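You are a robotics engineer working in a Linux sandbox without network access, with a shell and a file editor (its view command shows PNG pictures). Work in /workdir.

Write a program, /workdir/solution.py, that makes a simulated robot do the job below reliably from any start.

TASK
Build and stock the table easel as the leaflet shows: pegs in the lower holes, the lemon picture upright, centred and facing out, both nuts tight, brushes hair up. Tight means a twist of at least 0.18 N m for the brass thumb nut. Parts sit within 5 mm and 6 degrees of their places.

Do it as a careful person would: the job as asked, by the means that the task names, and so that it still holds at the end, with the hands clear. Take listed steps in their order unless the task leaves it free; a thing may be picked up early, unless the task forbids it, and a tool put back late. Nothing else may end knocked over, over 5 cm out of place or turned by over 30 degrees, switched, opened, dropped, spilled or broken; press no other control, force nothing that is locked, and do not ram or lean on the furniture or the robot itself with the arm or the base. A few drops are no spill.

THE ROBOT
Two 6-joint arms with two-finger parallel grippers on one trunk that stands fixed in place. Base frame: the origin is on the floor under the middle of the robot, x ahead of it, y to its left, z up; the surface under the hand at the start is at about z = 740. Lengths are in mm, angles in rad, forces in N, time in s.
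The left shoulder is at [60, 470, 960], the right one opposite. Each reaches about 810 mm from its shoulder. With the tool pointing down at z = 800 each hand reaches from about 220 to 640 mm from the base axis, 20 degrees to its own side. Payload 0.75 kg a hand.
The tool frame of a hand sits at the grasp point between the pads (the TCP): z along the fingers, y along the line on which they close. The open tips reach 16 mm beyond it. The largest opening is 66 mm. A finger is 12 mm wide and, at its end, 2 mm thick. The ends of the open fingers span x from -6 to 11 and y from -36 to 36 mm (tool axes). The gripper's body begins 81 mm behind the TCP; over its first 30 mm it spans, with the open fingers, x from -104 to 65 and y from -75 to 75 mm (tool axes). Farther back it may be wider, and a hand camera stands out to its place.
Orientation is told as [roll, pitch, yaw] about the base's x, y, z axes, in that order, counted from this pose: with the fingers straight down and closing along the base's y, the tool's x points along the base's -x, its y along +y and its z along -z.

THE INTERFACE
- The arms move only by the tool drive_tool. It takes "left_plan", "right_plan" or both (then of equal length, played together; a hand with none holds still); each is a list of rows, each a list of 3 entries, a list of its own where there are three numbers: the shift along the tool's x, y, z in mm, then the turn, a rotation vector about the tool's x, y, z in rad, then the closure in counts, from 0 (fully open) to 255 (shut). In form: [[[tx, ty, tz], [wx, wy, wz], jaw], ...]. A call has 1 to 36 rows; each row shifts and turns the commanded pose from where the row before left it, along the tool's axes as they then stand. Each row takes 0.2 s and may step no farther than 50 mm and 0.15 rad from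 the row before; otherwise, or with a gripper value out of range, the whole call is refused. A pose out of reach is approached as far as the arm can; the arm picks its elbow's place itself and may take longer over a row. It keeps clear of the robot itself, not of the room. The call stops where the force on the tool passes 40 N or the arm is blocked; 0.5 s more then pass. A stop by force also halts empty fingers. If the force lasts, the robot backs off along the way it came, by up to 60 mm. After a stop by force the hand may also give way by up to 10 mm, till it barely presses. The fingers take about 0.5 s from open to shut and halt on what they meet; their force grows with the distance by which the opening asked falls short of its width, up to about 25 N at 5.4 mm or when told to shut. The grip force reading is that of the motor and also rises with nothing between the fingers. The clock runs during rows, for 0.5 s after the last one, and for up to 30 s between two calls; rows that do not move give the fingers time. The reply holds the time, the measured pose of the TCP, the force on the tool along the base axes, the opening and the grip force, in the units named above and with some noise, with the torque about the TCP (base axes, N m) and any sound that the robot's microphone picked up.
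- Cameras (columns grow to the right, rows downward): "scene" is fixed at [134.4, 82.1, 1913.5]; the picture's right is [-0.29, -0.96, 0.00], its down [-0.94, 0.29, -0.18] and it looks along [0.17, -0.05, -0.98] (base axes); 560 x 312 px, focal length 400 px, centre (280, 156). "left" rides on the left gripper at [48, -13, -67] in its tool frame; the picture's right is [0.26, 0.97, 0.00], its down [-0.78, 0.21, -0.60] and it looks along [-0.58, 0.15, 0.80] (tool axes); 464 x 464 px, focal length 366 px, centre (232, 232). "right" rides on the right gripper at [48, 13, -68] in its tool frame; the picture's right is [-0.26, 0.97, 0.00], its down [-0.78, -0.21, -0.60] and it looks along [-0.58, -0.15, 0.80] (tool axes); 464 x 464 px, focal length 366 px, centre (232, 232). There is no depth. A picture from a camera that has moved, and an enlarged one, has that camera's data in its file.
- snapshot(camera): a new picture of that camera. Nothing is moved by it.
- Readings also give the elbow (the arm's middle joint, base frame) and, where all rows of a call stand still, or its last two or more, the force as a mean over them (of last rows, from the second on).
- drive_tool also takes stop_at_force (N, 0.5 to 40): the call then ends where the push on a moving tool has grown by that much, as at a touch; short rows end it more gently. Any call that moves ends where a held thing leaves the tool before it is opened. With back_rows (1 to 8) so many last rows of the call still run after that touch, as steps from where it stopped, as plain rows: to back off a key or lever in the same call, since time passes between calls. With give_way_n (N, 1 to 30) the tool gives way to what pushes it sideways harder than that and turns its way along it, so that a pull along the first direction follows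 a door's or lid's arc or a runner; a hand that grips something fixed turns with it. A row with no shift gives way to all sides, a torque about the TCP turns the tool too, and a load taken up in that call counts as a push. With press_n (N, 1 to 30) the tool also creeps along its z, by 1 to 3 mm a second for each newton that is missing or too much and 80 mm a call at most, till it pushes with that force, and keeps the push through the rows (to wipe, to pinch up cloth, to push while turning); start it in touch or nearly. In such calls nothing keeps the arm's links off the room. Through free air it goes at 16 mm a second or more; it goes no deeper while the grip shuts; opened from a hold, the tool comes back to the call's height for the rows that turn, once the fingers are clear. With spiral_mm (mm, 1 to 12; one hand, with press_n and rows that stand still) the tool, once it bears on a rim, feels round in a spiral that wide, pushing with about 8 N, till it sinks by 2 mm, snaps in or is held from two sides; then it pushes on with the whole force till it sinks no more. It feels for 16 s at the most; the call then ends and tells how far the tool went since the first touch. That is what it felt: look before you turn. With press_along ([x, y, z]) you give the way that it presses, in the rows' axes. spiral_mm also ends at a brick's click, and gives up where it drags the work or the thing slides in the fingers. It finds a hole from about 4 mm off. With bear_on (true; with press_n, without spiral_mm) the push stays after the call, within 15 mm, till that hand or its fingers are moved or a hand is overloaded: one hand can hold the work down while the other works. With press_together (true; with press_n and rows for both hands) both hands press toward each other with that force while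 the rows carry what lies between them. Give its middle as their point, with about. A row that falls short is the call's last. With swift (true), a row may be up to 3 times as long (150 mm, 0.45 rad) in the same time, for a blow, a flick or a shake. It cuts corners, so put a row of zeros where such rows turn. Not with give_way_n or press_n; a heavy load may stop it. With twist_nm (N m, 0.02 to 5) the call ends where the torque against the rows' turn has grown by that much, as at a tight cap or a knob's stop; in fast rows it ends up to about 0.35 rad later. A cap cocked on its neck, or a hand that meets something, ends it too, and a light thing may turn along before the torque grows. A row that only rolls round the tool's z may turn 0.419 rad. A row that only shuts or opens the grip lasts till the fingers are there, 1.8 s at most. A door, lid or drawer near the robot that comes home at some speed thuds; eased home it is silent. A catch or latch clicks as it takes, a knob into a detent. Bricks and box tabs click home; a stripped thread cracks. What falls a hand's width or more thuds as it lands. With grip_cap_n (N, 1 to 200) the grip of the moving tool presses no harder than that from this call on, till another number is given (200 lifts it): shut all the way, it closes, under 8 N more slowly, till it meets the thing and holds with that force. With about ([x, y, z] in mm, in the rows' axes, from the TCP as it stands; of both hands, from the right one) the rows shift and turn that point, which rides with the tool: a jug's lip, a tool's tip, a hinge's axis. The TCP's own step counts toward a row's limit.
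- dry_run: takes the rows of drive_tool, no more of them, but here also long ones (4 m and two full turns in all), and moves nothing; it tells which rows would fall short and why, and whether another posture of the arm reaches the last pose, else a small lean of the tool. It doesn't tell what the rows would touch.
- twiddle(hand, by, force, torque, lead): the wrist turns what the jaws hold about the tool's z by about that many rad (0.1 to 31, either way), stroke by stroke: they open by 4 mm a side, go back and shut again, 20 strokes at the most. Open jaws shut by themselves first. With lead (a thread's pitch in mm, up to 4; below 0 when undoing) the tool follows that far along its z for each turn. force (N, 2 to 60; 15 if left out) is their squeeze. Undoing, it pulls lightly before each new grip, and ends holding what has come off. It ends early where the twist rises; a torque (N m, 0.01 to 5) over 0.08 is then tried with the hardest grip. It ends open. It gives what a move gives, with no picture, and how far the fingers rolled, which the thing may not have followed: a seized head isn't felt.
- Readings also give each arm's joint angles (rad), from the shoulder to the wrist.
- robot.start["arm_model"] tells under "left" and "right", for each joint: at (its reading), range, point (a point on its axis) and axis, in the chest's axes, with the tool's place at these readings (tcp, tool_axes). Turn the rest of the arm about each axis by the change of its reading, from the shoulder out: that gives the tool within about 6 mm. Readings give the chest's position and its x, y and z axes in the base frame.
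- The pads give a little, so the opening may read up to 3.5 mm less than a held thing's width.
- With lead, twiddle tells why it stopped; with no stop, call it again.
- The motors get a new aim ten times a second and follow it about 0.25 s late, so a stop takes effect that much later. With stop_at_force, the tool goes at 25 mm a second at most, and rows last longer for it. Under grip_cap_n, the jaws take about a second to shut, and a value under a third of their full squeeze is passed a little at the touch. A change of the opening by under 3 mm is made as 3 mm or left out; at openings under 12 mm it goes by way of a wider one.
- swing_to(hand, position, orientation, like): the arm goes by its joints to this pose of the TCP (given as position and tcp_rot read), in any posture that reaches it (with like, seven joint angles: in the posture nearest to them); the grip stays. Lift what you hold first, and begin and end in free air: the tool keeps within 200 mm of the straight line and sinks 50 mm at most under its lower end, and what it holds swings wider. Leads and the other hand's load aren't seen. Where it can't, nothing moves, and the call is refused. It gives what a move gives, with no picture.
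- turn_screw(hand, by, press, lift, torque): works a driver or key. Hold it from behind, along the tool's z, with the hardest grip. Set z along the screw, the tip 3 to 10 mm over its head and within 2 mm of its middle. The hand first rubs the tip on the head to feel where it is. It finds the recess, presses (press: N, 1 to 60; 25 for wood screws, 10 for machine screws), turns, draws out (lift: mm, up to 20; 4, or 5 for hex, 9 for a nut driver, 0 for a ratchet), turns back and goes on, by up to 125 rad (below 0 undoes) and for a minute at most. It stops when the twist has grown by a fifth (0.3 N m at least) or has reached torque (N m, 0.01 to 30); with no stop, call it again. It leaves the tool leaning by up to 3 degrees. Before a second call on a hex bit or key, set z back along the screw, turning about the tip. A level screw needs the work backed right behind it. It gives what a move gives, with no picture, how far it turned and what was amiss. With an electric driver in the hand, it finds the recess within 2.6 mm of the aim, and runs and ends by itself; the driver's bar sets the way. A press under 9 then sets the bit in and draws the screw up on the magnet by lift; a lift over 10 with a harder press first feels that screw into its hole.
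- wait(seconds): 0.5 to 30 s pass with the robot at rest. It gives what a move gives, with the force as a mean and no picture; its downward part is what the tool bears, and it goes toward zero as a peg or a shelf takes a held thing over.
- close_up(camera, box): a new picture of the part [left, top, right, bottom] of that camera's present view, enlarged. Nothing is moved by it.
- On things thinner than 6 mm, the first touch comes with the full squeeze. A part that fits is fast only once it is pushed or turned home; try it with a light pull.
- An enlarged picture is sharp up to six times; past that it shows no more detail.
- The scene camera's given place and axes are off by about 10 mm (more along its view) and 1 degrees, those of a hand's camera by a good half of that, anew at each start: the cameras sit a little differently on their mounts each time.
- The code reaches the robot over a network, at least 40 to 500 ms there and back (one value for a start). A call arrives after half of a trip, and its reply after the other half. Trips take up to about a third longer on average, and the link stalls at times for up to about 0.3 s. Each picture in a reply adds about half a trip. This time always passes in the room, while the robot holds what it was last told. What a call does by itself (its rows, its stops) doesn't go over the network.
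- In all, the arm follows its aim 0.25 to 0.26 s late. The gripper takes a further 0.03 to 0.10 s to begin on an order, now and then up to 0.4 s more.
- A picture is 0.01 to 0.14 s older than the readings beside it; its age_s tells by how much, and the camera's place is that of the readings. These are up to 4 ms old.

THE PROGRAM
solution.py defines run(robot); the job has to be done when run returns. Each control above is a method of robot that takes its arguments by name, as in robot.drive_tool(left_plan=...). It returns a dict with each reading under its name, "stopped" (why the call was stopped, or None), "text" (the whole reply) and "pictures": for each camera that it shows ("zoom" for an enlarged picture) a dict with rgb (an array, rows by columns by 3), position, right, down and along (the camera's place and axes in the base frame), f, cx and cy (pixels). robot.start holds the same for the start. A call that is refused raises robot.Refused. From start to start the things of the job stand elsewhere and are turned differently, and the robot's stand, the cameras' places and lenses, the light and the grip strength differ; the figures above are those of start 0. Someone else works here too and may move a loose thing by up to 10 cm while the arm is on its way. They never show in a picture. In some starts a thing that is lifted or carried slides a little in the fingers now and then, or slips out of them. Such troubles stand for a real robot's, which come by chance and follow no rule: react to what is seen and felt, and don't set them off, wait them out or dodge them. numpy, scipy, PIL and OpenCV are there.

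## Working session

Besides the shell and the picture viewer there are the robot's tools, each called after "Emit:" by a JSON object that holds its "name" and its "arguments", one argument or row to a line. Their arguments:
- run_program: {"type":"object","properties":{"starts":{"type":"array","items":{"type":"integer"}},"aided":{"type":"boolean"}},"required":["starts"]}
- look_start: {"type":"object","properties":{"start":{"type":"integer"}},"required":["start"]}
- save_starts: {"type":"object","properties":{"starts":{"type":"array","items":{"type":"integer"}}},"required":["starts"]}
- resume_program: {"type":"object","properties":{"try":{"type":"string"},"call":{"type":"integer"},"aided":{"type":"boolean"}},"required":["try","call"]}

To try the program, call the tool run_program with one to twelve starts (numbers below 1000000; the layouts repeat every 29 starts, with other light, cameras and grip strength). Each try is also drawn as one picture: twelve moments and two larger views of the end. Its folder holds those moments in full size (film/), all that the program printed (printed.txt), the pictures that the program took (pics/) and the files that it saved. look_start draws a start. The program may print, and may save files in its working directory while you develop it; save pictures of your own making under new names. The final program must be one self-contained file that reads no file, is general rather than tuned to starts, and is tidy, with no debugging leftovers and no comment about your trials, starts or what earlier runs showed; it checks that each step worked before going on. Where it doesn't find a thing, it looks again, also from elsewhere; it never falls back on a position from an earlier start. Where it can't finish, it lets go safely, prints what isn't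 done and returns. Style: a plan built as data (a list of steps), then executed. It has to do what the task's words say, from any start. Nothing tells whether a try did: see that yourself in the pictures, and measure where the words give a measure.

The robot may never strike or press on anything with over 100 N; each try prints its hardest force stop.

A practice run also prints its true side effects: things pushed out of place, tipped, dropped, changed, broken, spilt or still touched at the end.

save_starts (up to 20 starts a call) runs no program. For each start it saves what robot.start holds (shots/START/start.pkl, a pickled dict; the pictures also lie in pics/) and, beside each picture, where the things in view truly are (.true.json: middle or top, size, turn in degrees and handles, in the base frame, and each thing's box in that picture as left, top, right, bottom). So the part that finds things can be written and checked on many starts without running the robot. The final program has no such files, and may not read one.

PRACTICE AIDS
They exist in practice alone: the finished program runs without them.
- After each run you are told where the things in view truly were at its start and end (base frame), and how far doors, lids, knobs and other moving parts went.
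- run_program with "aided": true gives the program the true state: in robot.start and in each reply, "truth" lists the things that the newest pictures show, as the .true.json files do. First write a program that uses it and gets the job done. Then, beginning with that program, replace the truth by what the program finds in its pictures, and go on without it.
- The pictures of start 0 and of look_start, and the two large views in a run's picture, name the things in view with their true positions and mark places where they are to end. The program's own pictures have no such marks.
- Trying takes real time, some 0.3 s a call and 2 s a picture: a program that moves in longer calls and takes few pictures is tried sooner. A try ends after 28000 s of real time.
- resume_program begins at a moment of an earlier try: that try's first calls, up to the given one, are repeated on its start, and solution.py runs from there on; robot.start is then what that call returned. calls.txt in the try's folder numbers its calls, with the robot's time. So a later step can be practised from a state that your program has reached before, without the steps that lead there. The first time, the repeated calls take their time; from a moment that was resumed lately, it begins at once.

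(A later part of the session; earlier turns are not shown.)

```bash
cd /workdir; cat src/g_find.py
```

```text
# ---------------------------------------------------------------- finding things

TABLE_HUES = np.array([-0.1, 0.21])
COMPASS = np.array([np.cos(np.arange(16) * np.pi / 8), np.sin(np.arange(16) * np.pi / 8)])
LEAST_IN_SIGHT = {'base': 0.5, 'leaflet': 0.3, 'canvas': 0.6, 'rack': 0.6}
CONVINCING = {'ledge': 0.72, 'upright': 0.77, 'rail': 0.72, 'clamp': 0.72, 'canvas': 0.62}
STANDS = {'canvas': 'holder', 'red brush': 'rack', 'blue brush': 'rack'}


def likeness(picture):
    """How much each pixel looks like each colour, taking the table's green as the measure."""
    rgb = cv2.GaussianBlur(picture.rgb, (0, 0), 0.7)
    tones, glare = tone(rgb), np.clip((rgb.max(-1) - np.float32(215)) / 30, 0, 1)[..., None]
    few, table = tones[::4, ::4].reshape(-1, 3), np.r_[2.8, TABLE_HUES]
    for width in (0.12, 0.08, 0.05):
        green = few[(norm(few[:, 1:] - table[1:]) < width) & (few[:, 0] > 2.3)]
        table = np.median(green, 0) if len(green) > 60 else table
    apart = []
    for mean, spread in zip(TONES, TONE_SPREADS):
        off = (tones - np.float32(table) - mean) / spread
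        paled = np.where(off * np.sign(mean) * (-1, 1, 1) < 0, 1 - 0.6 * glare, 1) if mean[0] >= 0 else 1
        apart.append(np.square(off * paled).sum(-1))
    like = 1 / (1 + np.square(np.stack(apart, -1) / 7))
    like[..., :1] *= 1 - glare
    like[..., 1:] *= 1 - like[..., :1]
    return like


class Sight:
    """A picture sorted into colours, with the depth and paint of the known things that it shows."""

    def __init__(self, world, picture):
        self.world, self.picture, self.like = world, picture, likeness(picture)

    def widen_table(self):
        """Takes the green that shows into the table's known extent."""
        v, u = np.nonzero(cv2.erode(self.like[..., 0], np.ones((9, 9)))[::4, ::4] > 0.5)
        C = self.picture.camera.T
        rays = self.picture.rays(4.0 * np.c_[u, v]) @ C[:3, :3].T
        rays = rays[rays[:, 2] < -0.45]
        if len(rays) > 300:
            low, high = np.percentile(C[:2, 3] + rays[:, :2] * (TABLE_Z - C[2, 3]) / rays[:, 2:], (0.5, 99.5), axis=0)
            self.world.table = np.array([np.minimum(low, self.world.table[0]), np.maximum(high, self.world.table[1])])

    def leave_out(self, thing):
        with_it = [other for other in self.world.things.values() if other is thing or other.parent is thing]
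        self.C, self.others = self.picture.camera.T, self.world.backdrop(with_it)
        grid = np.moveaxis(np.mgrid[:self.picture.size[1] + 1:3, :self.picture.size[0] + 1:3][::-1], 0, -1)
        self.rays = self.picture.rays(grid.reshape(-1, 2)) @ self.C[:3, :3].T
        depth, self.paint = (a.reshape(grid.shape[:2]) for a in cast(self.C[:3, 3], self.rays, self.others)[:2])
        self.depth = np.where(self.paint > 0, depth, 1e6)
        return self

    def colours(self, pixels, distance, paints):
        """At some pixels: the likeness to some paints, to what is known to be there, and whether that hides them."""
        u, v = np.moveaxis(np.clip(np.rint(pixels), 0, self.picture.size - 1).astype(int), -1, 0)
        known, depth = self.paint[(v + 1) // 3, (u + 1) // 3], self.depth[(v + 1) // 3, (u + 1) // 3]
        hidden = ~self.picture.holds(pixels) | (depth < distance - 3) | (known == paints)
        return self.like[v, u, paints], np.maximum(self.like[v, u, 0], self.like[v, u, known]), hidden

    def shows(self, shape, T):
        """The shares of a placed shape that are in sight, and that are in sight and look like the bare table."""
        seen = move(inv(self.C) @ T, shape.middle + 0.9 * (shape.skin(shape.radius / 5) - shape.middle))
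        pixels = self.picture.pixels(seen)
        hidden = self.colours(pixels, norm(seen), -1)[2]
        return (~hidden).mean(), (~hidden * self.colours(pixels, norm(seen), 0)[0]).mean()

    def seeds(self, colour, height):
        """Where things of a colour, with their middles at that height, may be."""
        like = np.zeros(self.paint.shape)
        some = cv2.dilate(self.like[..., PAINTS[colour]], np.ones((5, 5)))[::3, ::3]
        like[:some.shape[0], :some.shape[1]] = some
        rays = self.rays[((like > 0.3) & (self.paint != PAINTS[colour])).ravel() & (self.rays[:, 2] < -0.15)]
        return (self.C[:3, 3] + rays * (height - self.C[2, 3]) / rays[:, 2:])[:, :2]


class Template:
    """A shape that rests on the table. A place of it is an x, a y and a heading."""

    def __init__(self, shape, up, lift=0.0):
        T = swing(up, Z) @ shift(-shape.middle)
        self.shape, self.rest = shape, shift(0, 0, TABLE_Z + lift - move(T, shape.points)[:, 2].min()) @ T
        self.middle, self.round = move(self.rest, shape.middle), not shape.symmetry and up[2] != 0
        solids = [solid for solid in shape.solids if solid.colour != 'table']
        skins = [solid.middle + 0.85 * (solid.skin(shape.radius / 12) - solid.middle) for solid in solids]
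        paints = np.repeat([PAINTS[solid.colour] for solid in solids], [len(skin) for skin in skins])
        paints[::2][paints[::2] == PAINTS['white']] = PAINTS['print']
        some = np.random.default_rng(0).permutation(len(paints))[:60]
        self.inside, self.paints = move(self.rest, np.vstack(skins)[some]), paints[some]
        directions = np.vstack([DRAWS[:40, :3], box(*[(-1, 1)] * 3)])
        self.corners = move(self.rest, shape.points[np.unique((shape.points @ directions.T).argmax(0))])

    def pose(self, place):
        return shift(place[0], place[1], 0) @ turn(Z, place[2]) @ self.rest

    def scores(self, sight, places):
        """How well, from 0 to 1, its colours show within its silhouette at each place and not around it."""
        views = hinge(2, places[:, 2])
        views[:, :2, 3] = places[:, :2]
        views = inv(sight.C) @ views
        inside, corners = (points @ views[:, :3, :3].transpose(0, 2, 1) + views[:, None, :3, 3]
                           for points in (self.inside, self.corners))
        like, _, hidden = sight.colours(sight.picture.pixels(inside), norm(inside), self.paints)
        filled = np.where(hidden, 0.3, like).mean(1) * np.clip(3 * (~hidden).mean(1), 0, 1)
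        distance, corners = norm(corners).min(1)[:, None], sight.picture.pixels(corners)
        margin = 1.5 + (2.5 + self.shape.radius / 60) * sight.picture.focal / distance[..., None]
        rim = np.take_along_axis(corners, (corners @ COMPASS).argmax(1)[..., None], 1) + margin * COMPASS.T
        sides = np.roll(rim, -1, 1) - rim
        rim = np.concatenate([rim + share * sides for share in (0.15, 0.5, 0.85)], 1)
        like, usual, hidden = sight.colours(rim, distance, PAINTS[self.shape.colour])
        clear = np.where(hidden, 0.6, np.maximum(usual, 0.6 * (1 - like)))
        worst = clear.reshape(len(places), 3, -1).mean(1).min(1)
        return filled * np.average(clear, 1, np.tile(np.sqrt(norm(sides)), 3)) * (0.4 + 0.6 * np.minimum(worst / 0.6, 1))

    def refine(self, sight, places):
        """The best place near each of some places, and its score."""
        length = np.ptp(self.corners[:, :2], axis=0).max()
        for width in (1, 0.7, 0.5, 0.3, 0.2, 0.1):
            jitter = sight.world.random.normal(0, width, (len(places), 70, 3)) * (3 + length / 16, 3 + length / 16, 0.12)
            jitter[:, 0] = 0
            tried = places[:, None] + jitter * (1, 1, not self.round)
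            scores = self.scores(sight, tried.reshape(-1, 3)).reshape(len(places), -1)
            places = tried[range(len(places)), scores.argmax(1)]
        return places, scores.max(1)

    def guesses(self, sight, seeds):
        """The best few places, well apart, near some seeds; with their scores."""
        if not len(seeds):
            return []
        random, draws = sight.world.random, min(len(seeds) * (6 if self.round else 120), 9000)
        places = np.c_[random.choice(seeds, draws) + random.normal(0, 2, (draws, 2)), random.uniform(-np.pi, np.pi, draws)]
        places, scores = self.refine(sight, places[self.apart(places, self.scores(sight, places), 14)])
        return [(scores[k], self, places[k]) for k in self.apart(places, scores, 4)]

    def apart(self, places, scores, count):
        kept, left = [], scores.copy()
        while len(kept) < count and left.max() >= 0:
            kept.append(left.argmax())
            left[norm(places[:, :2] - places[kept[-1], :2]) < min(np.ptp(self.corners, axis=0).min() + 8, 40)] = -1
        return kept


def templates(thing):
    """The ways that a thing may rest: as it was laid out or, once it has been handled, on any side."""
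    if not thing.handled:
        shape = CANVAS_IN_HOLDER if thing.kind == 'canvas' else thing.shape
        return [Template(shape, X if thing.kind == 'upright' else Z, 4 * thing.kind.endswith('brush'))]
    ups = [Z, X, -Z, Y, -X, -Y][:2 if thing.kind == 'rail' else {0: 3, 2: 4, 1: 6}[thing.shape.symmetry]]
    return [Template(thing.shape, up) for up in ups if np.ptp(thing.shape.points @ up) < 60 or up is Z and thing.kind == 'canvas']


def vacant(world, thing, places):
    """Whether a thing may stand at each of some places: on the table and not within another thing."""
    points = np.c_[places[:, :2], np.full(len(places), TABLE_Z + 5)]
    free = ((places[:, :2] > world.table[0] - 15) & (places[:, :2] < world.table[1] + 15)).all(1)
    for shape, T in world.placed([thing]):
        if shape is not SHAPES.get(STANDS.get(thing.kind)):
            free &= np.min([solid.distance(move(inv(T), points)) for solid in shape.solids], 0) > 3
    return free


def narrow_doubt(shape, T):
    """How far off a pose may be that was found by colours alone."""
    A, size = adjoint(shift(shape.middle)), shape.high - shape.low
    up, loose = np.abs(T[2, :3]), 2.5 if shape.colour == 'white' else 1
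    return A @ np.diag(np.square(np.r_[3 + (1 - up) * (size / 22 + loose), 0.02 + 0.02 * loose * up])) @ A.T


def examine(sight, thing, template, place):
    """The way round, if there is a clear one, in which a guess fits the picture's edges."""
    ways, places = [], np.array([place, place + (0, 0, np.pi)][:1 if template.round else 2])
    if thing.kind in ('canvas', 'leaflet') and not thing.handled:
        places = places[np.cos(places[:, 2]) > 0]
    for place, score in zip(*template.refine(sight, places)):
        T = template.pose(place)
        if score < 0.2 or sight.shows(thing.shape, T)[0] < LEAST_IN_SIGHT.get(thing.kind, 0.8):
            continue
        found = fit(sight.picture, sight.C, template.shape, T, sight.others, narrow_doubt(thing.shape, T))
        if found and found.count >= 30 and found.quality * score ** 0.5 > 0.38:
            turned_by = Rotation.from_matrix((found.T @ inv(template.rest))[:3, :3]).as_euler('xyz')[2]
            ways.append((found.quality, score, template, [*move(found.T, template.shape.middle)[:2], turned_by]))
    ways.sort(key=lambda way: -way[0])
    undecided = len(ways) > 1 and thing.kind not in ('rail', 'rack') and ways[0][0] < ways[1][0] + 0.08
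    return [way for way in ways[:1] if way[0] > CONVINCING.get(thing.kind, 0.55) and not undecided]


def find(sight, thing):
    """Looks in a picture for a thing on the table, by its colours and then by its edges."""
    world, guesses = sight.world, []
    sight.leave_out(thing)
    for template in templates(thing):
        seeds = sight.seeds(thing.shape.colour, template.middle[2])
        guesses += template.guesses(sight, seeds[vacant(world, thing, seeds)])
    verdicts = [verdict for score, template, place in sorted(guesses, key=lambda guess: -guess[0])[:4]
                if score > 0.2 and vacant(world, thing, place[None])[0]
                for verdict in examine(sight, thing, template, place)]
    if not verdicts:
        return False
    *_, template, place = max(verdicts, key=lambda verdict: verdict[0] * verdict[1] ** 0.5)
    T, tilt = template.pose(place), 0.03 if thing.handled or thing.kind in STANDS else 0.003
    if thing.found and template.shape is thing.shape:
        T = min(T @ symmetries(thing.shape, 72), key=lambda alike: norm(gap(alike, thing.T)[3:]))
    thing.put(T, [40, 40, 2 if thing.handled else 0.2, tilt, tilt, 0.003 if template.round else 0.1],
              pivot=shift(*place[:2], TABLE_Z))
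    thing.play = None
    if template.shape is CANVAS_IN_HOLDER:
        world['holder'].put(T @ shift(0, 0, -HOLDER_FLOOR), flat_doubt(1.5, 0.01), thing)
    found = world.measure(sight.picture, thing, narrow_doubt(thing.shape, T) / 9)
    if not found or found.quality < SEEN:
        thing.lose()
    return thing.found


def scan(arm):
    """Takes a picture, measures what is known, and looks for what has been moved or not yet been found."""
    world, picture = arm.world, arm.world.shoot(arm.camera)
    sight = Sight(world, picture)
    sight.widen_table()
    seen = {thing: seen[0] for thing, seen in world.study([picture], world.things.values()).items()}
    arm.views += bool(seen.get(world['base']))
    for thing in world.things.values() if arm.views >= 3 else [world['base']]:
        if thing.kind == 'holder' or thing.found and (thing.parent or seen.get(thing, None) is None):
            continue
        if thing.found:
            if seen[thing] and thing.quality > CONVINCING.get(thing.kind, 0):
                continue
            in_sight, bare = sight.leave_out(thing).shows(thing.shape, thing.T)
            note('  missed', thing.name, thing.quality, in_sight, bare) if in_sight > .5 else 0  # note
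            if in_sight < 0.5 or bare < 0.12 and (in_sight < 0.8 or not thing.shape.symmetry):
                continue
        if find(sight, thing):
            seen[thing] = True
            note('  found', thing.name, thing.middle)
        elif thing.found and bare > 0.5 * in_sight:
            thing.lose()
    return seen


def viewpoints(arm, point, distances, slants, count=1500):
    """Random postures from which an arm's camera looks at a point, so far off and so far from the vertical."""
    random = arm.world.random
    slant, bearing = random.uniform(*slants, count), random.uniform(-np.pi, np.pi, count)
    C = hinge(2, bearing) @ hinge(1, np.pi - slant) @ hinge(2, random.uniform(-np.pi, np.pi, count))
    C[:, :3, 3] = point - (C[:, :3, 2] - 0.1 * C[:, :3, 1]) * random.uniform(*distances, (count, 1))
    postures = inverse(arm.side, C @ inv(arm.camera.local))
    return postures[slack(postures) > 0.12]


def reach_any(arm, postures, margin=25.0):
    """Takes an arm to the first of some postures that is clear and can be got to."""
    obstacles, tries = arm.world.obstacles(arm), 0
    for q in postures[:60]:
        if tries < 3 and arm_clearance(arm, q[None], obstacles, laden=True)[0] >= margin:
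            try:
                legs = route(arm, q)
            except Trouble:
                tries += 1
                continue
            drive(arm, legs)
            return True
    return False


def scan_from(arm, point, distances=(380, 520), slants=(0, 0.8)):
    postures = viewpoints(arm, np.r_[point[:2], TABLE_Z + 20], distances, slants)
    postures[:4] = postures[np.argsort(np.abs(postures[:4] - arm.q).max(1))]
    return scan(arm) if reach_any(arm, postures) else {}


def nearer_arm(world, point):
    arm = world.arms[int(point[1] < 0)]
    park(world.other(arm))
    return arm


def sweep(world, wanted, around):
    """Looks at the table from many places, outward from a point, until the wanted things are found."""
    for spacing in (190, 150, 120):
        spots = np.array([(x, y) for x in np.arange(330, 780, spacing) for y in np.arange(-700, 800, spacing)], float)
        spots = np.vstack([around[:2], spots + world.random.uniform(-25, 25, spots.shape)])
        for spot in spots[np.argsort(norm(spots - around[:2]))]:
            if all(thing.found for thing in wanted):
                return
            if not world['base'].found or ((spot > world.table[0] + 30) & (spot < world.table[1] - 30)).all():
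                scan_from(nearer_arm(world, spot), spot)
    missing = [thing.name for thing in wanted if not thing.found]
    if missing:
        raise Trouble('not found: ' + ', '.join(missing))


def survey(world):
    """Finds the base, learns each arm's errors from views of it, and finds everything else."""
    base = world['base']
    for arm in world.arms:
        arm.anchor()
    sweep(world, [base], np.array([500.0, 60.0]))
    for arm in world.arms:
        park(world.other(arm))
        for _ in range(14):
            if arm.views < 6:
                scan_from(arm, base.middle + (0, 20 * arm.side * arm.views, 0), (330, 480), (0, 1))
        if arm.views < 4:
            raise Trouble(f'the {arm.name} camera does not see the base')
    for arm in world.arms[::-1]:
        for spot in ((-80, 380), (120, 380), (-120, 150)):
            if not all(thing.found for thing in world.things.values()):
                park(world.other(arm))
                scan_from(arm, base.T[:2, 3] + np.multiply(spot, (1, arm.side)))
    sweep(world, list(world.things.values()), base.middle)
    world.surveyed, base.play = True, base.covariance(flat_doubt(6, 0.03), base.T)
```

```bash
cd /workdir; cat src/h_grasp.py
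```

```text
# ---------------------------------------------------------------- choosing grasps

@dataclass
class Grasps:
    """Tool poses in a thing's frame, with the width that each takes and a cost."""
    T: np.ndarray
    width: np.ndarray
    cost: np.ndarray

    def __add__(self, more):
        return Grasps(*(np.concatenate(pair) for pair in zip(vars(self).values(), vars(more).values())))


def pinches(closing, width, spots, ahead=-Z, angles=range(0, 360, 10)):
    """Grasps that close along an axis at some points, given with costs, and come from a fan of directions."""
    tools, costs = [], []
    for (point, cost), angle, sign in itertools.product(spots, angles, (1, -1)):
        along = move(turn(closing, np.radians(angle)), ahead)
        axes = np.c_[np.cross(sign * closing, along), sign * closing, along]
        tools.append(pose(axes, point - axes @ PAD))
        costs.append(cost)
    return Grasps(np.array(tools), np.full(len(costs), float(width)), np.array(costs, float))


def lengthwise(x, z, farthest, weight):
    return [((x, y, z), weight * abs(y) / 50) for y in np.linspace(-farthest, farthest, 13)]


POST_SPOTS = [((0, 0, z), abs(z - 120) / 50) for z in range(90, 220, 20)]
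GRASPS = {
    'upright': pinches(Y, 22, POST_SPOTS) + pinches(X, 14, POST_SPOTS),
    'ledge': pinches(X, 52, lengthwise(-10, 7, 96, 2)),
    'clamp': pinches(X, 49, lengthwise(-8.5, 13, 84, 2)),
    'rail': pinches(X, 24, lengthwise(0, 7, 54, 1.5)) + pinches(Z, 14, lengthwise(0, 7, 54, 1.5), X),
    'canvas': pinches(X, 16, [((0, y, 114), abs(y) / 50) for y in range(-75, 76, 15)]
                      + [((0, y, z), 2) for y in (-78, 78) for z in (55, 70, 85, 100)]),
    'peg': pinches(Y, 14, [((0, 0, 34), 0)], angles=range(0, 121, 6)),
    'nut': pinches(Y, 25.5, [((0, 0, 13), 0)], angles=range(0, 91, 6)),
    'cup': pinches(Y, 49.5, [((0, 0, 43), 0)], angles=range(0, 81, 10)),
    **{f'{colour} pot': pinches(Y, 31.5, [((0, 0, 32), 0)], angles=range(0, 81, 10)) for colour in ('yellow', 'green')},
    **{f'{colour} brush': pinches(Y, 11, [((0, 0, 80), 0), ((0, 0, 55), 1.5), ((0, 0, 112), 1.5)], angles=range(20, 121, 10)) for colour in ('red', 'blue')}}
HOVER, RETREAT = 70.0, 50.0
LEANS = np.array([0, 0.15, 0.25, 0.35, 0.43, 0.5])
HANDED_OVER = ('canvas', 'ledge', 'clamp', 'rail', 'red brush', 'blue brush')


def backed(tool, distance):
    return tool @ shift(0, 0, -distance)


def tipped(lean):
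    """A canvas that is too far for an upright hand is pulled forward by its top, so that its holder tips."""
    return turn_about((-30, 0, -HOLDER_FLOOR), Y, -lean)


def forked(lean):
    """How the open hand is set against a grasp to reach over the top of a canvas that it is going to tip."""
    return turn_about((8, 0, 130), Y, -1.6 * lean) @ shift(-20 * (lean > 0), 0, 0)


def hand_at(arm, tool, opening):
    """An arm's links at a tool pose and backed off from there."""
    return [part for back in (0, RETREAT) for part in arm.placed(inverse(arm.side, backed(tool, back)), opening)]


@dataclass
class Target:
    """Where a thing is to go, the straight way by which it comes in, seen from there, what will be beside
    it, and how far it is to be turned clockwise there."""
    T: np.ndarray
    out: np.ndarray
    distance: float
    beside: tuple = ()
    kind: str = 'fitted'
    stroke: float = 0.0


def on_table(T):
    return Target(T, Z, 35.0, kind='table')


def aloft(T, beside=()):
    return Target(T, Z, 0.0, beside, 'aloft')


@dataclass
class Station:
    """Where a tool takes or leaves a thing, how wide it opens there, and how far it tips the thing."""
    cost: float
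    tool: np.ndarray = None
    opening: float = 0.0
    lean: float = 0.0


def cheapest(choices):
    return min(choices, key=lambda choice: choice.cost)


class Reach:
    """How well an arm can hold a thing at a target by each grasp. The costs are lower bounds until worked out."""

    def __init__(self, arm, thing, target, wanted=None, turns=24, grasps=None, leans=(0,)):
        self.arm, self.thing, self.target, self.grasps = arm, thing, target, grasps or GRASPS[thing.kind]
        self.which = np.flatnonzero(np.ones(len(self.grasps.T)) if wanted is None else wanted)
        self.tools = target.T @ symmetries(thing.shape, turns).repeat(len(leans), 0) @ self.grasps.T[self.which, None]
        self.leans, self.stations = np.resize(leans, self.tools.shape[1]), {}
        self.strain = np.square(self.leans / 0.35) + self.lift_off_table()
        forks, tips = (target.T @ np.array([way(lean) for lean in self.leans]) @ inv(target.T) for way in (forked, tipped))
        shares = np.linspace(0, 1, 4 + int(target.distance / 50))
        self.postures = inverse(arm.side, np.stack(
            [backed(forks @ self.tools, share * (RETREAT if target.kind == 'fitted' else HOVER)) for share in (1, 0.6, 0.25, 0)]
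            + [tips @ shift(share * target.distance * target.out) @ self.tools for share in shares]
            + [target.T @ turn(Z, -angle) @ inv(target.T) @ self.tools for angle in np.arange(target.stroke, 0, -0.2)[::-1]], 2))
        room = slack(self.postures).min(-1)
        fine = (room > 0.02) & (np.abs(np.diff(self.postures, axis=-2)).max((-1, -2)) < 0.7)
        self.strain += np.where(fine, 3 * np.square(np.maximum(1 - room / 0.35, 0)), np.inf)
        self.strain += (0.2 if thing.kind in KEPT_UPRIGHT else 0.03) * np.nan_to_num(self.postures[..., 4, 5]) ** 2
        self.costs = np.full(len(self.grasps.T), np.inf)
        self.costs[self.which] = self.strain.min(1)

    def lift_off_table(self):
        """Raises the tools where the fingers would touch the table; gives the cost of that."""
        lowest = (self.tools[..., 2, :3:2] @ np.vstack([FINGER_TIP, FINGER_ROOT])[:, ::2].T).min(-1) + self.tools[..., 2, 3]
        rise = np.maximum(TABLE_Z + 2 - lowest, 0)
        self.tools[..., 2, 3] += rise
        level = (np.abs(self.tools[..., 2, 1]) < 0.2) & (self.tools[..., 2, 2] < 0.3)
        return np.where((rise < 6.5) & (level | (self.target.kind != 'table')), np.square(rise / 4), np.inf)

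    def station(self, g):
        """The best station for a grasp, with the opening that leaves most room."""
        if g not in self.stations:
            self.stations[g] = cheapest([Station(np.inf), *self.tried(g, np.searchsorted(self.which, g))])
            self.costs[g] = self.stations[g].cost
        return self.stations[g]

    def tried(self, g, row):
        obstacles = self.arm.world.placed([self.thing]) + [(PLATFORM, np.eye(4)), *self.target.beside]
        width, some, best = self.grasps.width[g], np.flatnonzero(self.strain[row] < np.inf), np.inf

        def room(postures, opening, *more):
            return arm_clearance(self.arm, postures, obstacles + list(more), opening, floor=TABLE_Z - 5)

        def cost(least):
            return np.where(least > 1, np.square(np.maximum(7 - least, 0)) / 8, np.inf)

        rooms = room(self.postures[row, some, 4], width) if len(some) else np.zeros(0)
        bounds = self.strain[row, some] + cost(rooms)
        for k in np.argsort(bounds)[:16]:
            if bounds[k] >= best - 0.2:
                break
            postures, lean = self.postures[row, some[k]], self.leans[some[k]]
            laden = room(postures[4:], width).min()
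            openings = np.unique(np.minimum(width + np.array([WIDEST] if lean else [7, 12, 18, 28]), WIDEST))
            previous = np.inf
            for opening in openings if laden > 1 else ():
                least = min(laden, room(postures[:4], opening, (self.thing.shape, self.target.T)).min())
                total = self.strain[row, some[k]] + cost(least) + (openings[-1] - opening) / 50
                if total >= previous:
                    break
                yield Station(total, self.tools[row, some[k]], opening, lean)
                best, previous = min(best, total), total


@dataclass
class Carry:
    """One arm's way of taking a thing to a target."""
    cost: float
    arm: Arm = None
    width: float = 0.0
    pick: Station = None
    drop: Station = None
    target: Target = None


def link(start, end, liking=0.0):
    """The best carry between two reaches of an arm."""
    best, own = Carry(np.inf), start.grasps.cost + liking
    for _ in range(1500):
        g = (own + start.costs + end.costs).argmin()
        if own[g] + start.costs[g] + end.costs[g] >= best.cost - 0.2:
            break
        if g not in end.stations:
            end.station(g)
        elif g not in start.stations:
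            start.station(g)
        if g in start.stations and g in end.stations:
            best = cheapest([best, Carry(own[g] + start.costs[g] + end.costs[g], start.arm, start.grasps.width[g],
                                         start.station(g), end.station(g), end.target)])
    return best


def free_places(world, thing, count, ys, height=0.0):
    """Random places within some bounds of y, well clear of everything, on the table or about that high above it."""
    rest = Template(thing.shape, X if thing.kind == 'upright' else Z)
    spots = world.random.uniform((250, ys[0], -np.pi), (620, ys[1], np.pi), (40 * count, 3))
    poses = np.array([rest.pose(spot) for spot in spots])
    poses[:, 2, 3] += height * world.random.uniform(0.6, 1.4, len(poses))
    skins = SKINS[thing.kind] @ poses[:, :3, :3].transpose(0, 2, 1) + poses[:, None, :3, 3]
    room = clearance(skins, np.zeros(skins.shape[1]), world.placed([thing]), 0, 70)
    inside = ((skins[..., :2] > world.table[0] + 25) & (skins[..., :2] < world.table[1] - 25)).all((1, 2))
    before = move(inv(world['base'].T), poses[:, :3, 3]) - (0, 50, 0)
    before = (before[:, 0] < 0) | (np.abs(before[:, 1]) > 260)
    return poses[inside & before & (room > (60 if height else 24))][:count]


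def pickers(world, thing):
    """The reaches for a thing where it is: in a hand, on the table or on the easel."""
    giver = world.holder_of(thing)
    if giver:
        return [Reach(world.other(giver), thing, aloft(thing.T, hand_at(giver, giver.T, giver.width + 20)))]
    place = on_table(thing.T) if thing.parent is None else Target(thing.T, Z, 0.0)
    leans = LEANS if world['holder'].parent is thing else (0,)
    return [Reach(arm, thing, place, turns=72, leans=leans) for arm in world.arms]


def relay(starts, ends, by_air):
    """The whole cost and the first carry of the best way found by a place on the table or by the other hand."""
    thing, world, options = starts[0].thing, starts[0].arm.world, []
    for T in free_places(world, thing, 80 if thing.shape.symmetry else 30, (-250, 250 if by_air else 600), 150 * by_air):
        place = aloft(T) if by_air else on_table(T)
        drops, picks = ([Reach(each.arm, thing, place, each.costs < np.inf, 12) for each in some] for some in (starts, ends))
        options += [(start, drop, pick, end) for start, drop in zip(starts, drops) for pick, end in zip(picks, ends)
                    if not by_air or start.arm is not end.arm]
    total, best, own = np.inf, None, GRASPS[thing.kind].cost
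    for _ in range(40):
        bounds = [(own + a.costs + b.costs).min() + (own + c.costs + d.costs).min() for a, b, c, d in options]
        if min(bounds, default=np.inf) >= total - 0.5:
            break
        start, drop, pick, end = options.pop(np.argmin(bounds))
        first = link(start, drop, by_air * world.random.uniform(-0.02, 0.02) * start.grasps.T[:, 1, 3])
        if first.cost < np.inf:
            if by_air:
                pick.target = aloft(drop.target.T, hand_at(first.arm, first.drop.tool, first.width + 20))
            cost = first.cost + link(pick, end).cost
            total, best = (cost, first) if cost < total else (total, best)
    return total, best


def plan_fetch(world, thing, target):
    """The first carry that brings a thing toward a target: straight there, to the table or to the other hand."""
    starts, ends = pickers(world, thing), [Reach(arm, thing, target) for arm in world.arms]
    best = cheapest(link(start, end) for start in starts for end in ends if start.arm is end.arm)
    total = best.cost
    for by_air, detour in ((False, 4.0), (True, 6.0)):
        if total > detour + 1.5 and (thing.kind in HANDED_OVER if by_air else thing.kind != 'canvas'):
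            cost, first = relay(starts, ends, by_air)
            total, best = (cost + detour, first) if cost + detour < total else (total, best)
    return replace(best, cost=total)


def plan_moves(world, thing, ys):
    """Carries of a thing to free places on the table, the best first."""
    carries = [link(start, Reach(start.arm, thing, on_table(T), start.costs < np.inf, 12))
               for start, T in itertools.product(pickers(world, thing), free_places(world, thing, 30, ys))]
    return sorted((carry for carry in carries if carry.cost < np.inf), key=lambda carry: carry.cost)


def reach_as_held(arm, target, turns=24):
    return Reach(arm, arm.load, target, turns=turns, grasps=Grasps(inv(arm.load.local)[None], np.array([arm.width]), np.zeros(1)))


def station_for(arm, target):
    """The best way to bring what a hand holds to a target."""
    station = reach_as_held(arm, target).station(0)
    if station.cost == np.inf:
        raise Trouble(f'the {arm.load.name} cannot be brought there as it is held')
    return station
```

```bash
cd /workdir; cat src/i_skills.py
```

```text
# ---------------------------------------------------------------- taking things and leaving them

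GRIPS = {'peg': 20, 'cup': 10, 'yellow pot': 15, 'green pot': 15, 'red brush': 15, 'blue brush': 15}


def raised(T, height):
    return shift(0, 0, height) @ T


def travel_to(arm, tool):
    q = inverse(arm.side, tool)
    if slack(q) < -0.05:
        raise Trouble(f'the {arm.name} arm does not reach there')
    travel(arm, q)


def hold(arm, thing, grasp):
    """Lets a thing ride on the tool, centred and squared up by the fingers."""
    step, pad = gap(arm.T, thing.T @ grasp) * (1, 0, 1, 0, 1, 0), arm.T @ shift(PAD)
    thing.put(nudge(arm.T, step) @ inv(grasp), [2, 1.5, 2, 0.03, 0.05, 0.03], arm.joints, pad)
    arm.load, arm.held_width, thing.handled = thing, arm.width, True
    thing.play = thing.covariance([4, 0.5, 4, 0.03, 0.1, 0.03], pad)


def see_load(arm):
    """Measures how a thing sits in the hand."""
    for share in (2, 3, 0):
        seen = arm.world.look(arm.camera, [arm.load])[arm.load]
        note('held', seen, arm.load.quality, arm.width, gap(inv(arm.load.local), arm.grasp) * (1, 1, 1, 57, 57, 57))
        if seen is not False:
            break
        arm.load.loosen(share)


def withdraw(arm, opening):
    arm.load = None
    arm.open(opening)
    arm.go(backed(arm.T, RETREAT), 20)


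def take(thing, carry):
    """Grasps a thing, from where it rests or from the other hand, and lifts it."""
    arm, world, pick, planned = carry.arm, carry.arm.world, carry.pick, thing.T
    giver, grasp, lying = world.holder_of(thing), inv(planned) @ pick.tool, thing.parent is None
    approach = forked(pick.lean) @ grasp
    note('take', thing.name, arm.name, carry.cost, 'lean', pick.lean, 'open', pick.opening, 'pad', move(grasp, PAD), 'along', grasp[:3, 2], carry.target.kind)
    arm.grasp = grasp  # note
    if not giver:
        park(world.other(arm))
    arm.open(pick.opening)
    travel_to(arm, backed(planned @ approach, HOVER))
    seen = scan(arm).get(thing)
    note('hover', seen, thing.quality, thing.found and gap(planned, thing.T))
    if not seen or np.abs(thing.T @ approach - planned @ approach).max() > 15:
        raise Trouble(f'the {thing.name} is not where it was')
    arm.go(backed(thing.T @ approach, 25), 20)
    seen = world.look(arm.camera, [thing])
    note('near', seen[thing], thing.quality, gap(planned, thing.T))
    arm.settle(thing.T @ approach, -6 * arm.T[:3, 2])
    note('at', gap(arm.T, thing.T @ approach))
    if pick.lean:
        arm.go(thing.T @ tipped(pick.lean) @ grasp, 4)
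        arm.shut(6)
    arm.shut(GRIPS.get(thing.kind, 200))
    note('shut', arm.width, carry.width, gap(arm.T, thing.T @ tipped(pick.lean) @ grasp))
    if not -5 < arm.width - carry.width < 2.5:
        withdraw(arm, pick.opening)
        raise Trouble(f'the {thing.name} was not grasped well')
    world.relocate(thing, thing.T @ tipped(pick.lean))
    hold(arm, thing, grasp)
    if giver:
        withdraw(giver, giver.width + 20)
    elif lying:
        arm.go(shift(35 * (thing.T[:3, 2] if pick.lean else Z)) @ arm.T, 10)
    see_load(arm)


def set_down(arm, target):
    """Brings what a hand holds to a place on the table, or holds it out for the other hand."""
    world, thing, station = arm.world, arm.load, station_for(arm, target)
    park(world.other(arm))
    if target.kind == 'aloft':
        travel_to(arm, station.tool)
        see_load(arm)
        return
    spot = station.tool @ thing.local
    spot = raised(spot, TABLE_Z - move(spot, thing.shape.points)[:, 2].min())
    travel_to(arm, raised(station.tool, 30))
    scan(arm)
    arm.settle(raised(spot, 4) @ inv(thing.local), 6 * Z)
    arm.go(raised(spot, -1.5) @ inv(thing.local), 2, touching=True)
    note('down', gap(thing.T, spot))
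    spot[:2, 3] = thing.T[:2, 3]
    thing.put(spot, [2, 2, 0.2, 0.003, 0.003, 0.03])
    thing.play = None
    withdraw(arm, station.opening)
    seen = scan(arm)
    note('left', seen.get(thing), thing.quality, thing.found and gap(thing.T, spot))


# ---------------------------------------------------------------- fitting things in

@dataclass
class Step:
    """A thing, the skill that fits it, and its place in a frame on the base. It is free at clear mm out of its
    place, meets the base or the posts at entry mm, and may then be off sideways by the leeway. It is brought
    in leaning forward by the slant, and then turned by the stroke."""
    thing: str
    skill: type
    frame: np.ndarray
    place: np.ndarray
    clear: float
    entry: float
    leeway: float
    posts: tuple = ()
    out: tuple = (0, 0, 1)
    slant: float = 0.0
    stroke: float = 0.0

    def way(self, world):
        return (world['base'].T @ self.frame)[:3, :3] @ unit(self.out)

    def on_posts(self, world, lift):
        """Where the posts pass the thing when it is that far out: as they should stand, and as they do."""
        height = min(self.place[2, 3] + lift * self.out[2], STUD_TOP)
        return (np.array([move(world['base'].T @ EASEL, (0, POSTS[name], height)) for name in self.posts]),
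                np.array([move(world[name].T, height * Z) for name in self.posts]))

    def aim(self, world, lift=0.0):
        """The thing's pose on its way in. The posts have play, and a thing that slides on them draws them upright."""
        T = shift(lift * self.way(world)) @ world['base'].T @ self.frame @ self.place @ turn(Y, -self.slant)
        if not self.posts:
            return T
        ideal, actual = self.on_posts(world, lift)
        actual += (ideal - actual) * np.clip((self.entry - 20 - lift) / 30, 0, 0.7)
        if len(self.posts) > 1:
            twist = swing(ideal[1] - ideal[0], actual[1] - actual[0])
        else:
            twist = swing((world['base'].T @ EASEL)[:3, 2], world[self.posts[0]].T[:3, 2])
        return shift(actual.mean(0)) @ twist @ shift(-ideal.mean(0)) @ T

    def lift(self, world):
        """How far the thing is out of its place, along its way in."""
        return (world[self.thing].T[:3, 3] - self.aim(world)[:3, 3]) @ self.way(world)

    def home(self, world):
        return self.aim(world) @ turn(Y, self.slant)

    def mouths(self, world, lift):
        """The things that it goes into or onto, each with the point where it meets them."""
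        if not self.posts:
            return {world['base']: self.aim(world, max(lift, self.entry))[:3, 3]}
        return dict(zip([world[name] for name in self.posts], self.on_posts(world, lift)[1]))

    def target(self, world):
        return Target(self.aim(world), self.way(world), self.clear, stroke=self.stroke)

    def astray(self, world):
        """How far the thing is from its place, in mm and degrees."""
        thing = world[self.thing]
        homes = self.home(world) @ symmetries(thing.shape, 180)
        turns = Rotation.from_matrix((inv(thing.T) @ homes)[:, :3, :3]).magnitude()
        return norm(thing.middle - move(homes[0], thing.shape.middle)), np.degrees(turns.min())


def foresee(observer, q, thing, mouths):
    """How well a thing's place against some mouths would be known after a look from a posture."""
    world, belief, joints = observer.world, observer.world.belief, observer.joints
    before = belief.state()
    joints.moved(q - joints.errors[0])
    for each in [thing, *mouths]:
        line = outline(world.lenses[observer.name], observer.camera.T, each.shape, each.T, world.backdrop([each]), 100)
        if line and len(line.slopes) > 25:
            information = line.slopes.T @ line.weights(np.ones(len(line.slopes))) @ line.slopes
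            belief.P = belief.narrowed(relative(each, observer.camera), information)
    slopes = np.vstack([(adjoint(shift(-point)) @ (thing.slopes() - host.slopes()))[:3] for host, point in mouths.items()])
    variance = np.sum(slopes @ belief.P * slopes) / len(mouths)
    belief.restore(before)
    return np.sqrt(variance)


def post_observer(observer, thing, mouths, beside=()):
    """Takes a camera to where it sees most of a thing at some mouths and is not in the way."""
    if observer.width < 50 and arm_clearance(observer, observer.q[None], observer.world.obstacles(observer), WIDEST)[0] > 5:
        observer.open(WIDEST)
    postures = viewpoints(observer, np.mean(list(mouths.values()), 0), (160, 400), (0.2, 1.6), 8000)[:200]
    postures = postures[arm_clearance(observer, postures, observer.world.obstacles(observer) + list(beside)) > 20][:30]
    doubts = [foresee(observer, q, thing, mouths) for q in postures]
    note('views', len(postures), np.sort(doubts)[:4])
    if not reach_any(observer, postures[np.argsort(doubts)], 15):
        raise Trouble(f'the {thing.name} cannot be watched')


class Fitting:
    """One hand brings a thing into its place while the other hand's camera watches."""

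    def __init__(self, world, step):
        self.world, self.step, self.thing, self.arm = world, step, world[step.thing], fetch(world, step)
        self.observer, target = world.other(self.arm), step.target(world)
        station = station_for(self.arm, target)
        self.opening, self.spin = station.opening, inv(target.T) @ station.tool @ self.thing.local
        self.things = [self.thing, *step.mouths(self.world, 0)] + [self.world['base']] * bool(step.posts)

    def tool(self, lift):
        return self.step.aim(self.world, lift) @ self.spin @ inv(self.thing.local)

    @property
    def lift(self):
        return self.step.lift(self.world)

    def miss(self):
        """How far the thing is off its way in, sideways at the mouths and in its turn."""
        error = self.step.aim(self.world, self.lift) @ self.spin @ inv(self.thing.T)
        points = np.array(list(self.step.mouths(self.world, self.lift).values()))
        tilt = norm(Rotation.from_matrix(error[:3, :3]).as_rotvec())
        return max(norm(move(error, points) - points).max(), tilt * 20)

    def room_needed(self):
        return [part for lift in np.linspace(0, self.step.clear, 5) for part in hand_at(self.arm, self.tool(lift), WIDEST)]

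    def post_observer(self):
        post_observer(self.observer, self.thing, self.step.mouths(self.world, self.lift), self.room_needed())

    def watch(self, wide=False):
        """Measures the thing and what it goes onto with both cameras. True if the observer saw the thing."""
        world, camera = self.world, self.observer.camera
        mouths = self.step.mouths(world, max(self.lift, 0)).values()
        pictures = [world.picture(camera)] if wide else []
        pictures += [world.picture(camera, point + box(*[(-28, 28)] * 3)) for point in mouths]
        seen = world.study(pictures + [world.picture(self.arm.camera)], self.things[::-1])
        note('watch lift %.1f miss %.2f' % (self.lift, self.miss()), self.report(), [each.quality for each in self.things], ''.join({True: '+', False: 'x', None: '-'}[s] for s in seen[self.thing]))
        return any(seen[self.thing][:-1])

    def report(self):  # note
        return gap(self.step.aim(self.world, self.lift), self.thing.T @ inv(self.spin)) * (1, 1, 1, 57, 57, 57)  # note

    def watch_anew(self):
        for _ in range(3):
            self.post_observer()
            if self.watch(wide=True):
                return
            self.thing.loosen()
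        raise Trouble(f'the {self.thing.name} is not seen in the hand')

    def align(self):
        """Brings the thing just short of the mouths."""
        for _ in range(4):
            self.arm.run_up(self.tool(self.step.entry + 2.5), 7 * self.step.way(self.world))
            if self.miss() < self.step.leeway:
                break
        note('  align', _ + 1, self.lift, self.miss())

    def push(self, lift, pace=4.0):
        self.arm.go(self.tool(lift), pace, touching=True)
        note('push', lift, self.lift, self.arm.excess() * 1000)
        for each in self.things:
            each.loosen(1 if each.name in self.step.posts else 0.2)

    def bear_on(self):
        self.push(self.step.entry - 5.5, 2)

    def enter(self):
        """Tries the thing against the mouths until it goes in a little."""
        for attempt in range(9):
            self.align()
            if attempt % 3 == 2 or not self.watch():
                self.watch_anew()
            if self.miss() > self.step.leeway:
                self.align()
            self.bear_on()
            if self.lift < self.step.entry - 3:
                self.watch()
                if self.lift < self.step.entry - 2.5:
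                    return True
        return False

    def sink(self):
        """Moves the thing along its way in, piece by piece. False if it gets stuck."""
        stalls, piece = 0, 14
        while self.lift > 1.2 and stalls < (3 if self.lift > 2.2 else 1):
            before = self.lift
            self.push(max(before - piece, -2))
            if not self.watch(wide=True):
                self.watch_anew()
            stalls, piece = (stalls + 1, 7) if self.lift > before - 1 else (0, 28)
        return self.lift < 3

    def begin(self):
        """Brings the thing before its place, unless it is on its way in already."""
        if self.miss() > 5 or self.lift > self.step.clear:
            park(self.observer)
            travel_to(self.arm, self.tool(self.step.clear))
            self.thing.loosen(0.3)
            self.world.look(self.arm.camera, self.things)
        self.watch_anew()

    def rest(self):
        thing, slant = self.thing, self.step.slant
        thing.put(thing.T @ turn(Y, slant), doubt(1, 0.015), self.world['base'])
        thing.play = thing.covariance([0.3, 0.3, 0.1, 0.008, 0.008 + slant / 3, 0.015], shift(move(thing.T, 18 * Z)))
        if self.step.posts:
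            thing.play += thing.covariance([0, 0, 0, 0.006, 0.008, 0], self.world['base'].T @ EASEL @ shift(18 * Z))

    def leave(self):
        self.rest()
        withdraw(self.arm, self.opening)
        self.watch(wide=True)

    def run(self):
        self.begin()
        if (self.lift < self.step.entry - 3 or self.enter()) and self.sink():
            return self.leave()
        self.arm.go(self.tool(self.step.clear), 6, touching=True)
        raise Trouble(f'the {self.thing.name} does not go in')
```

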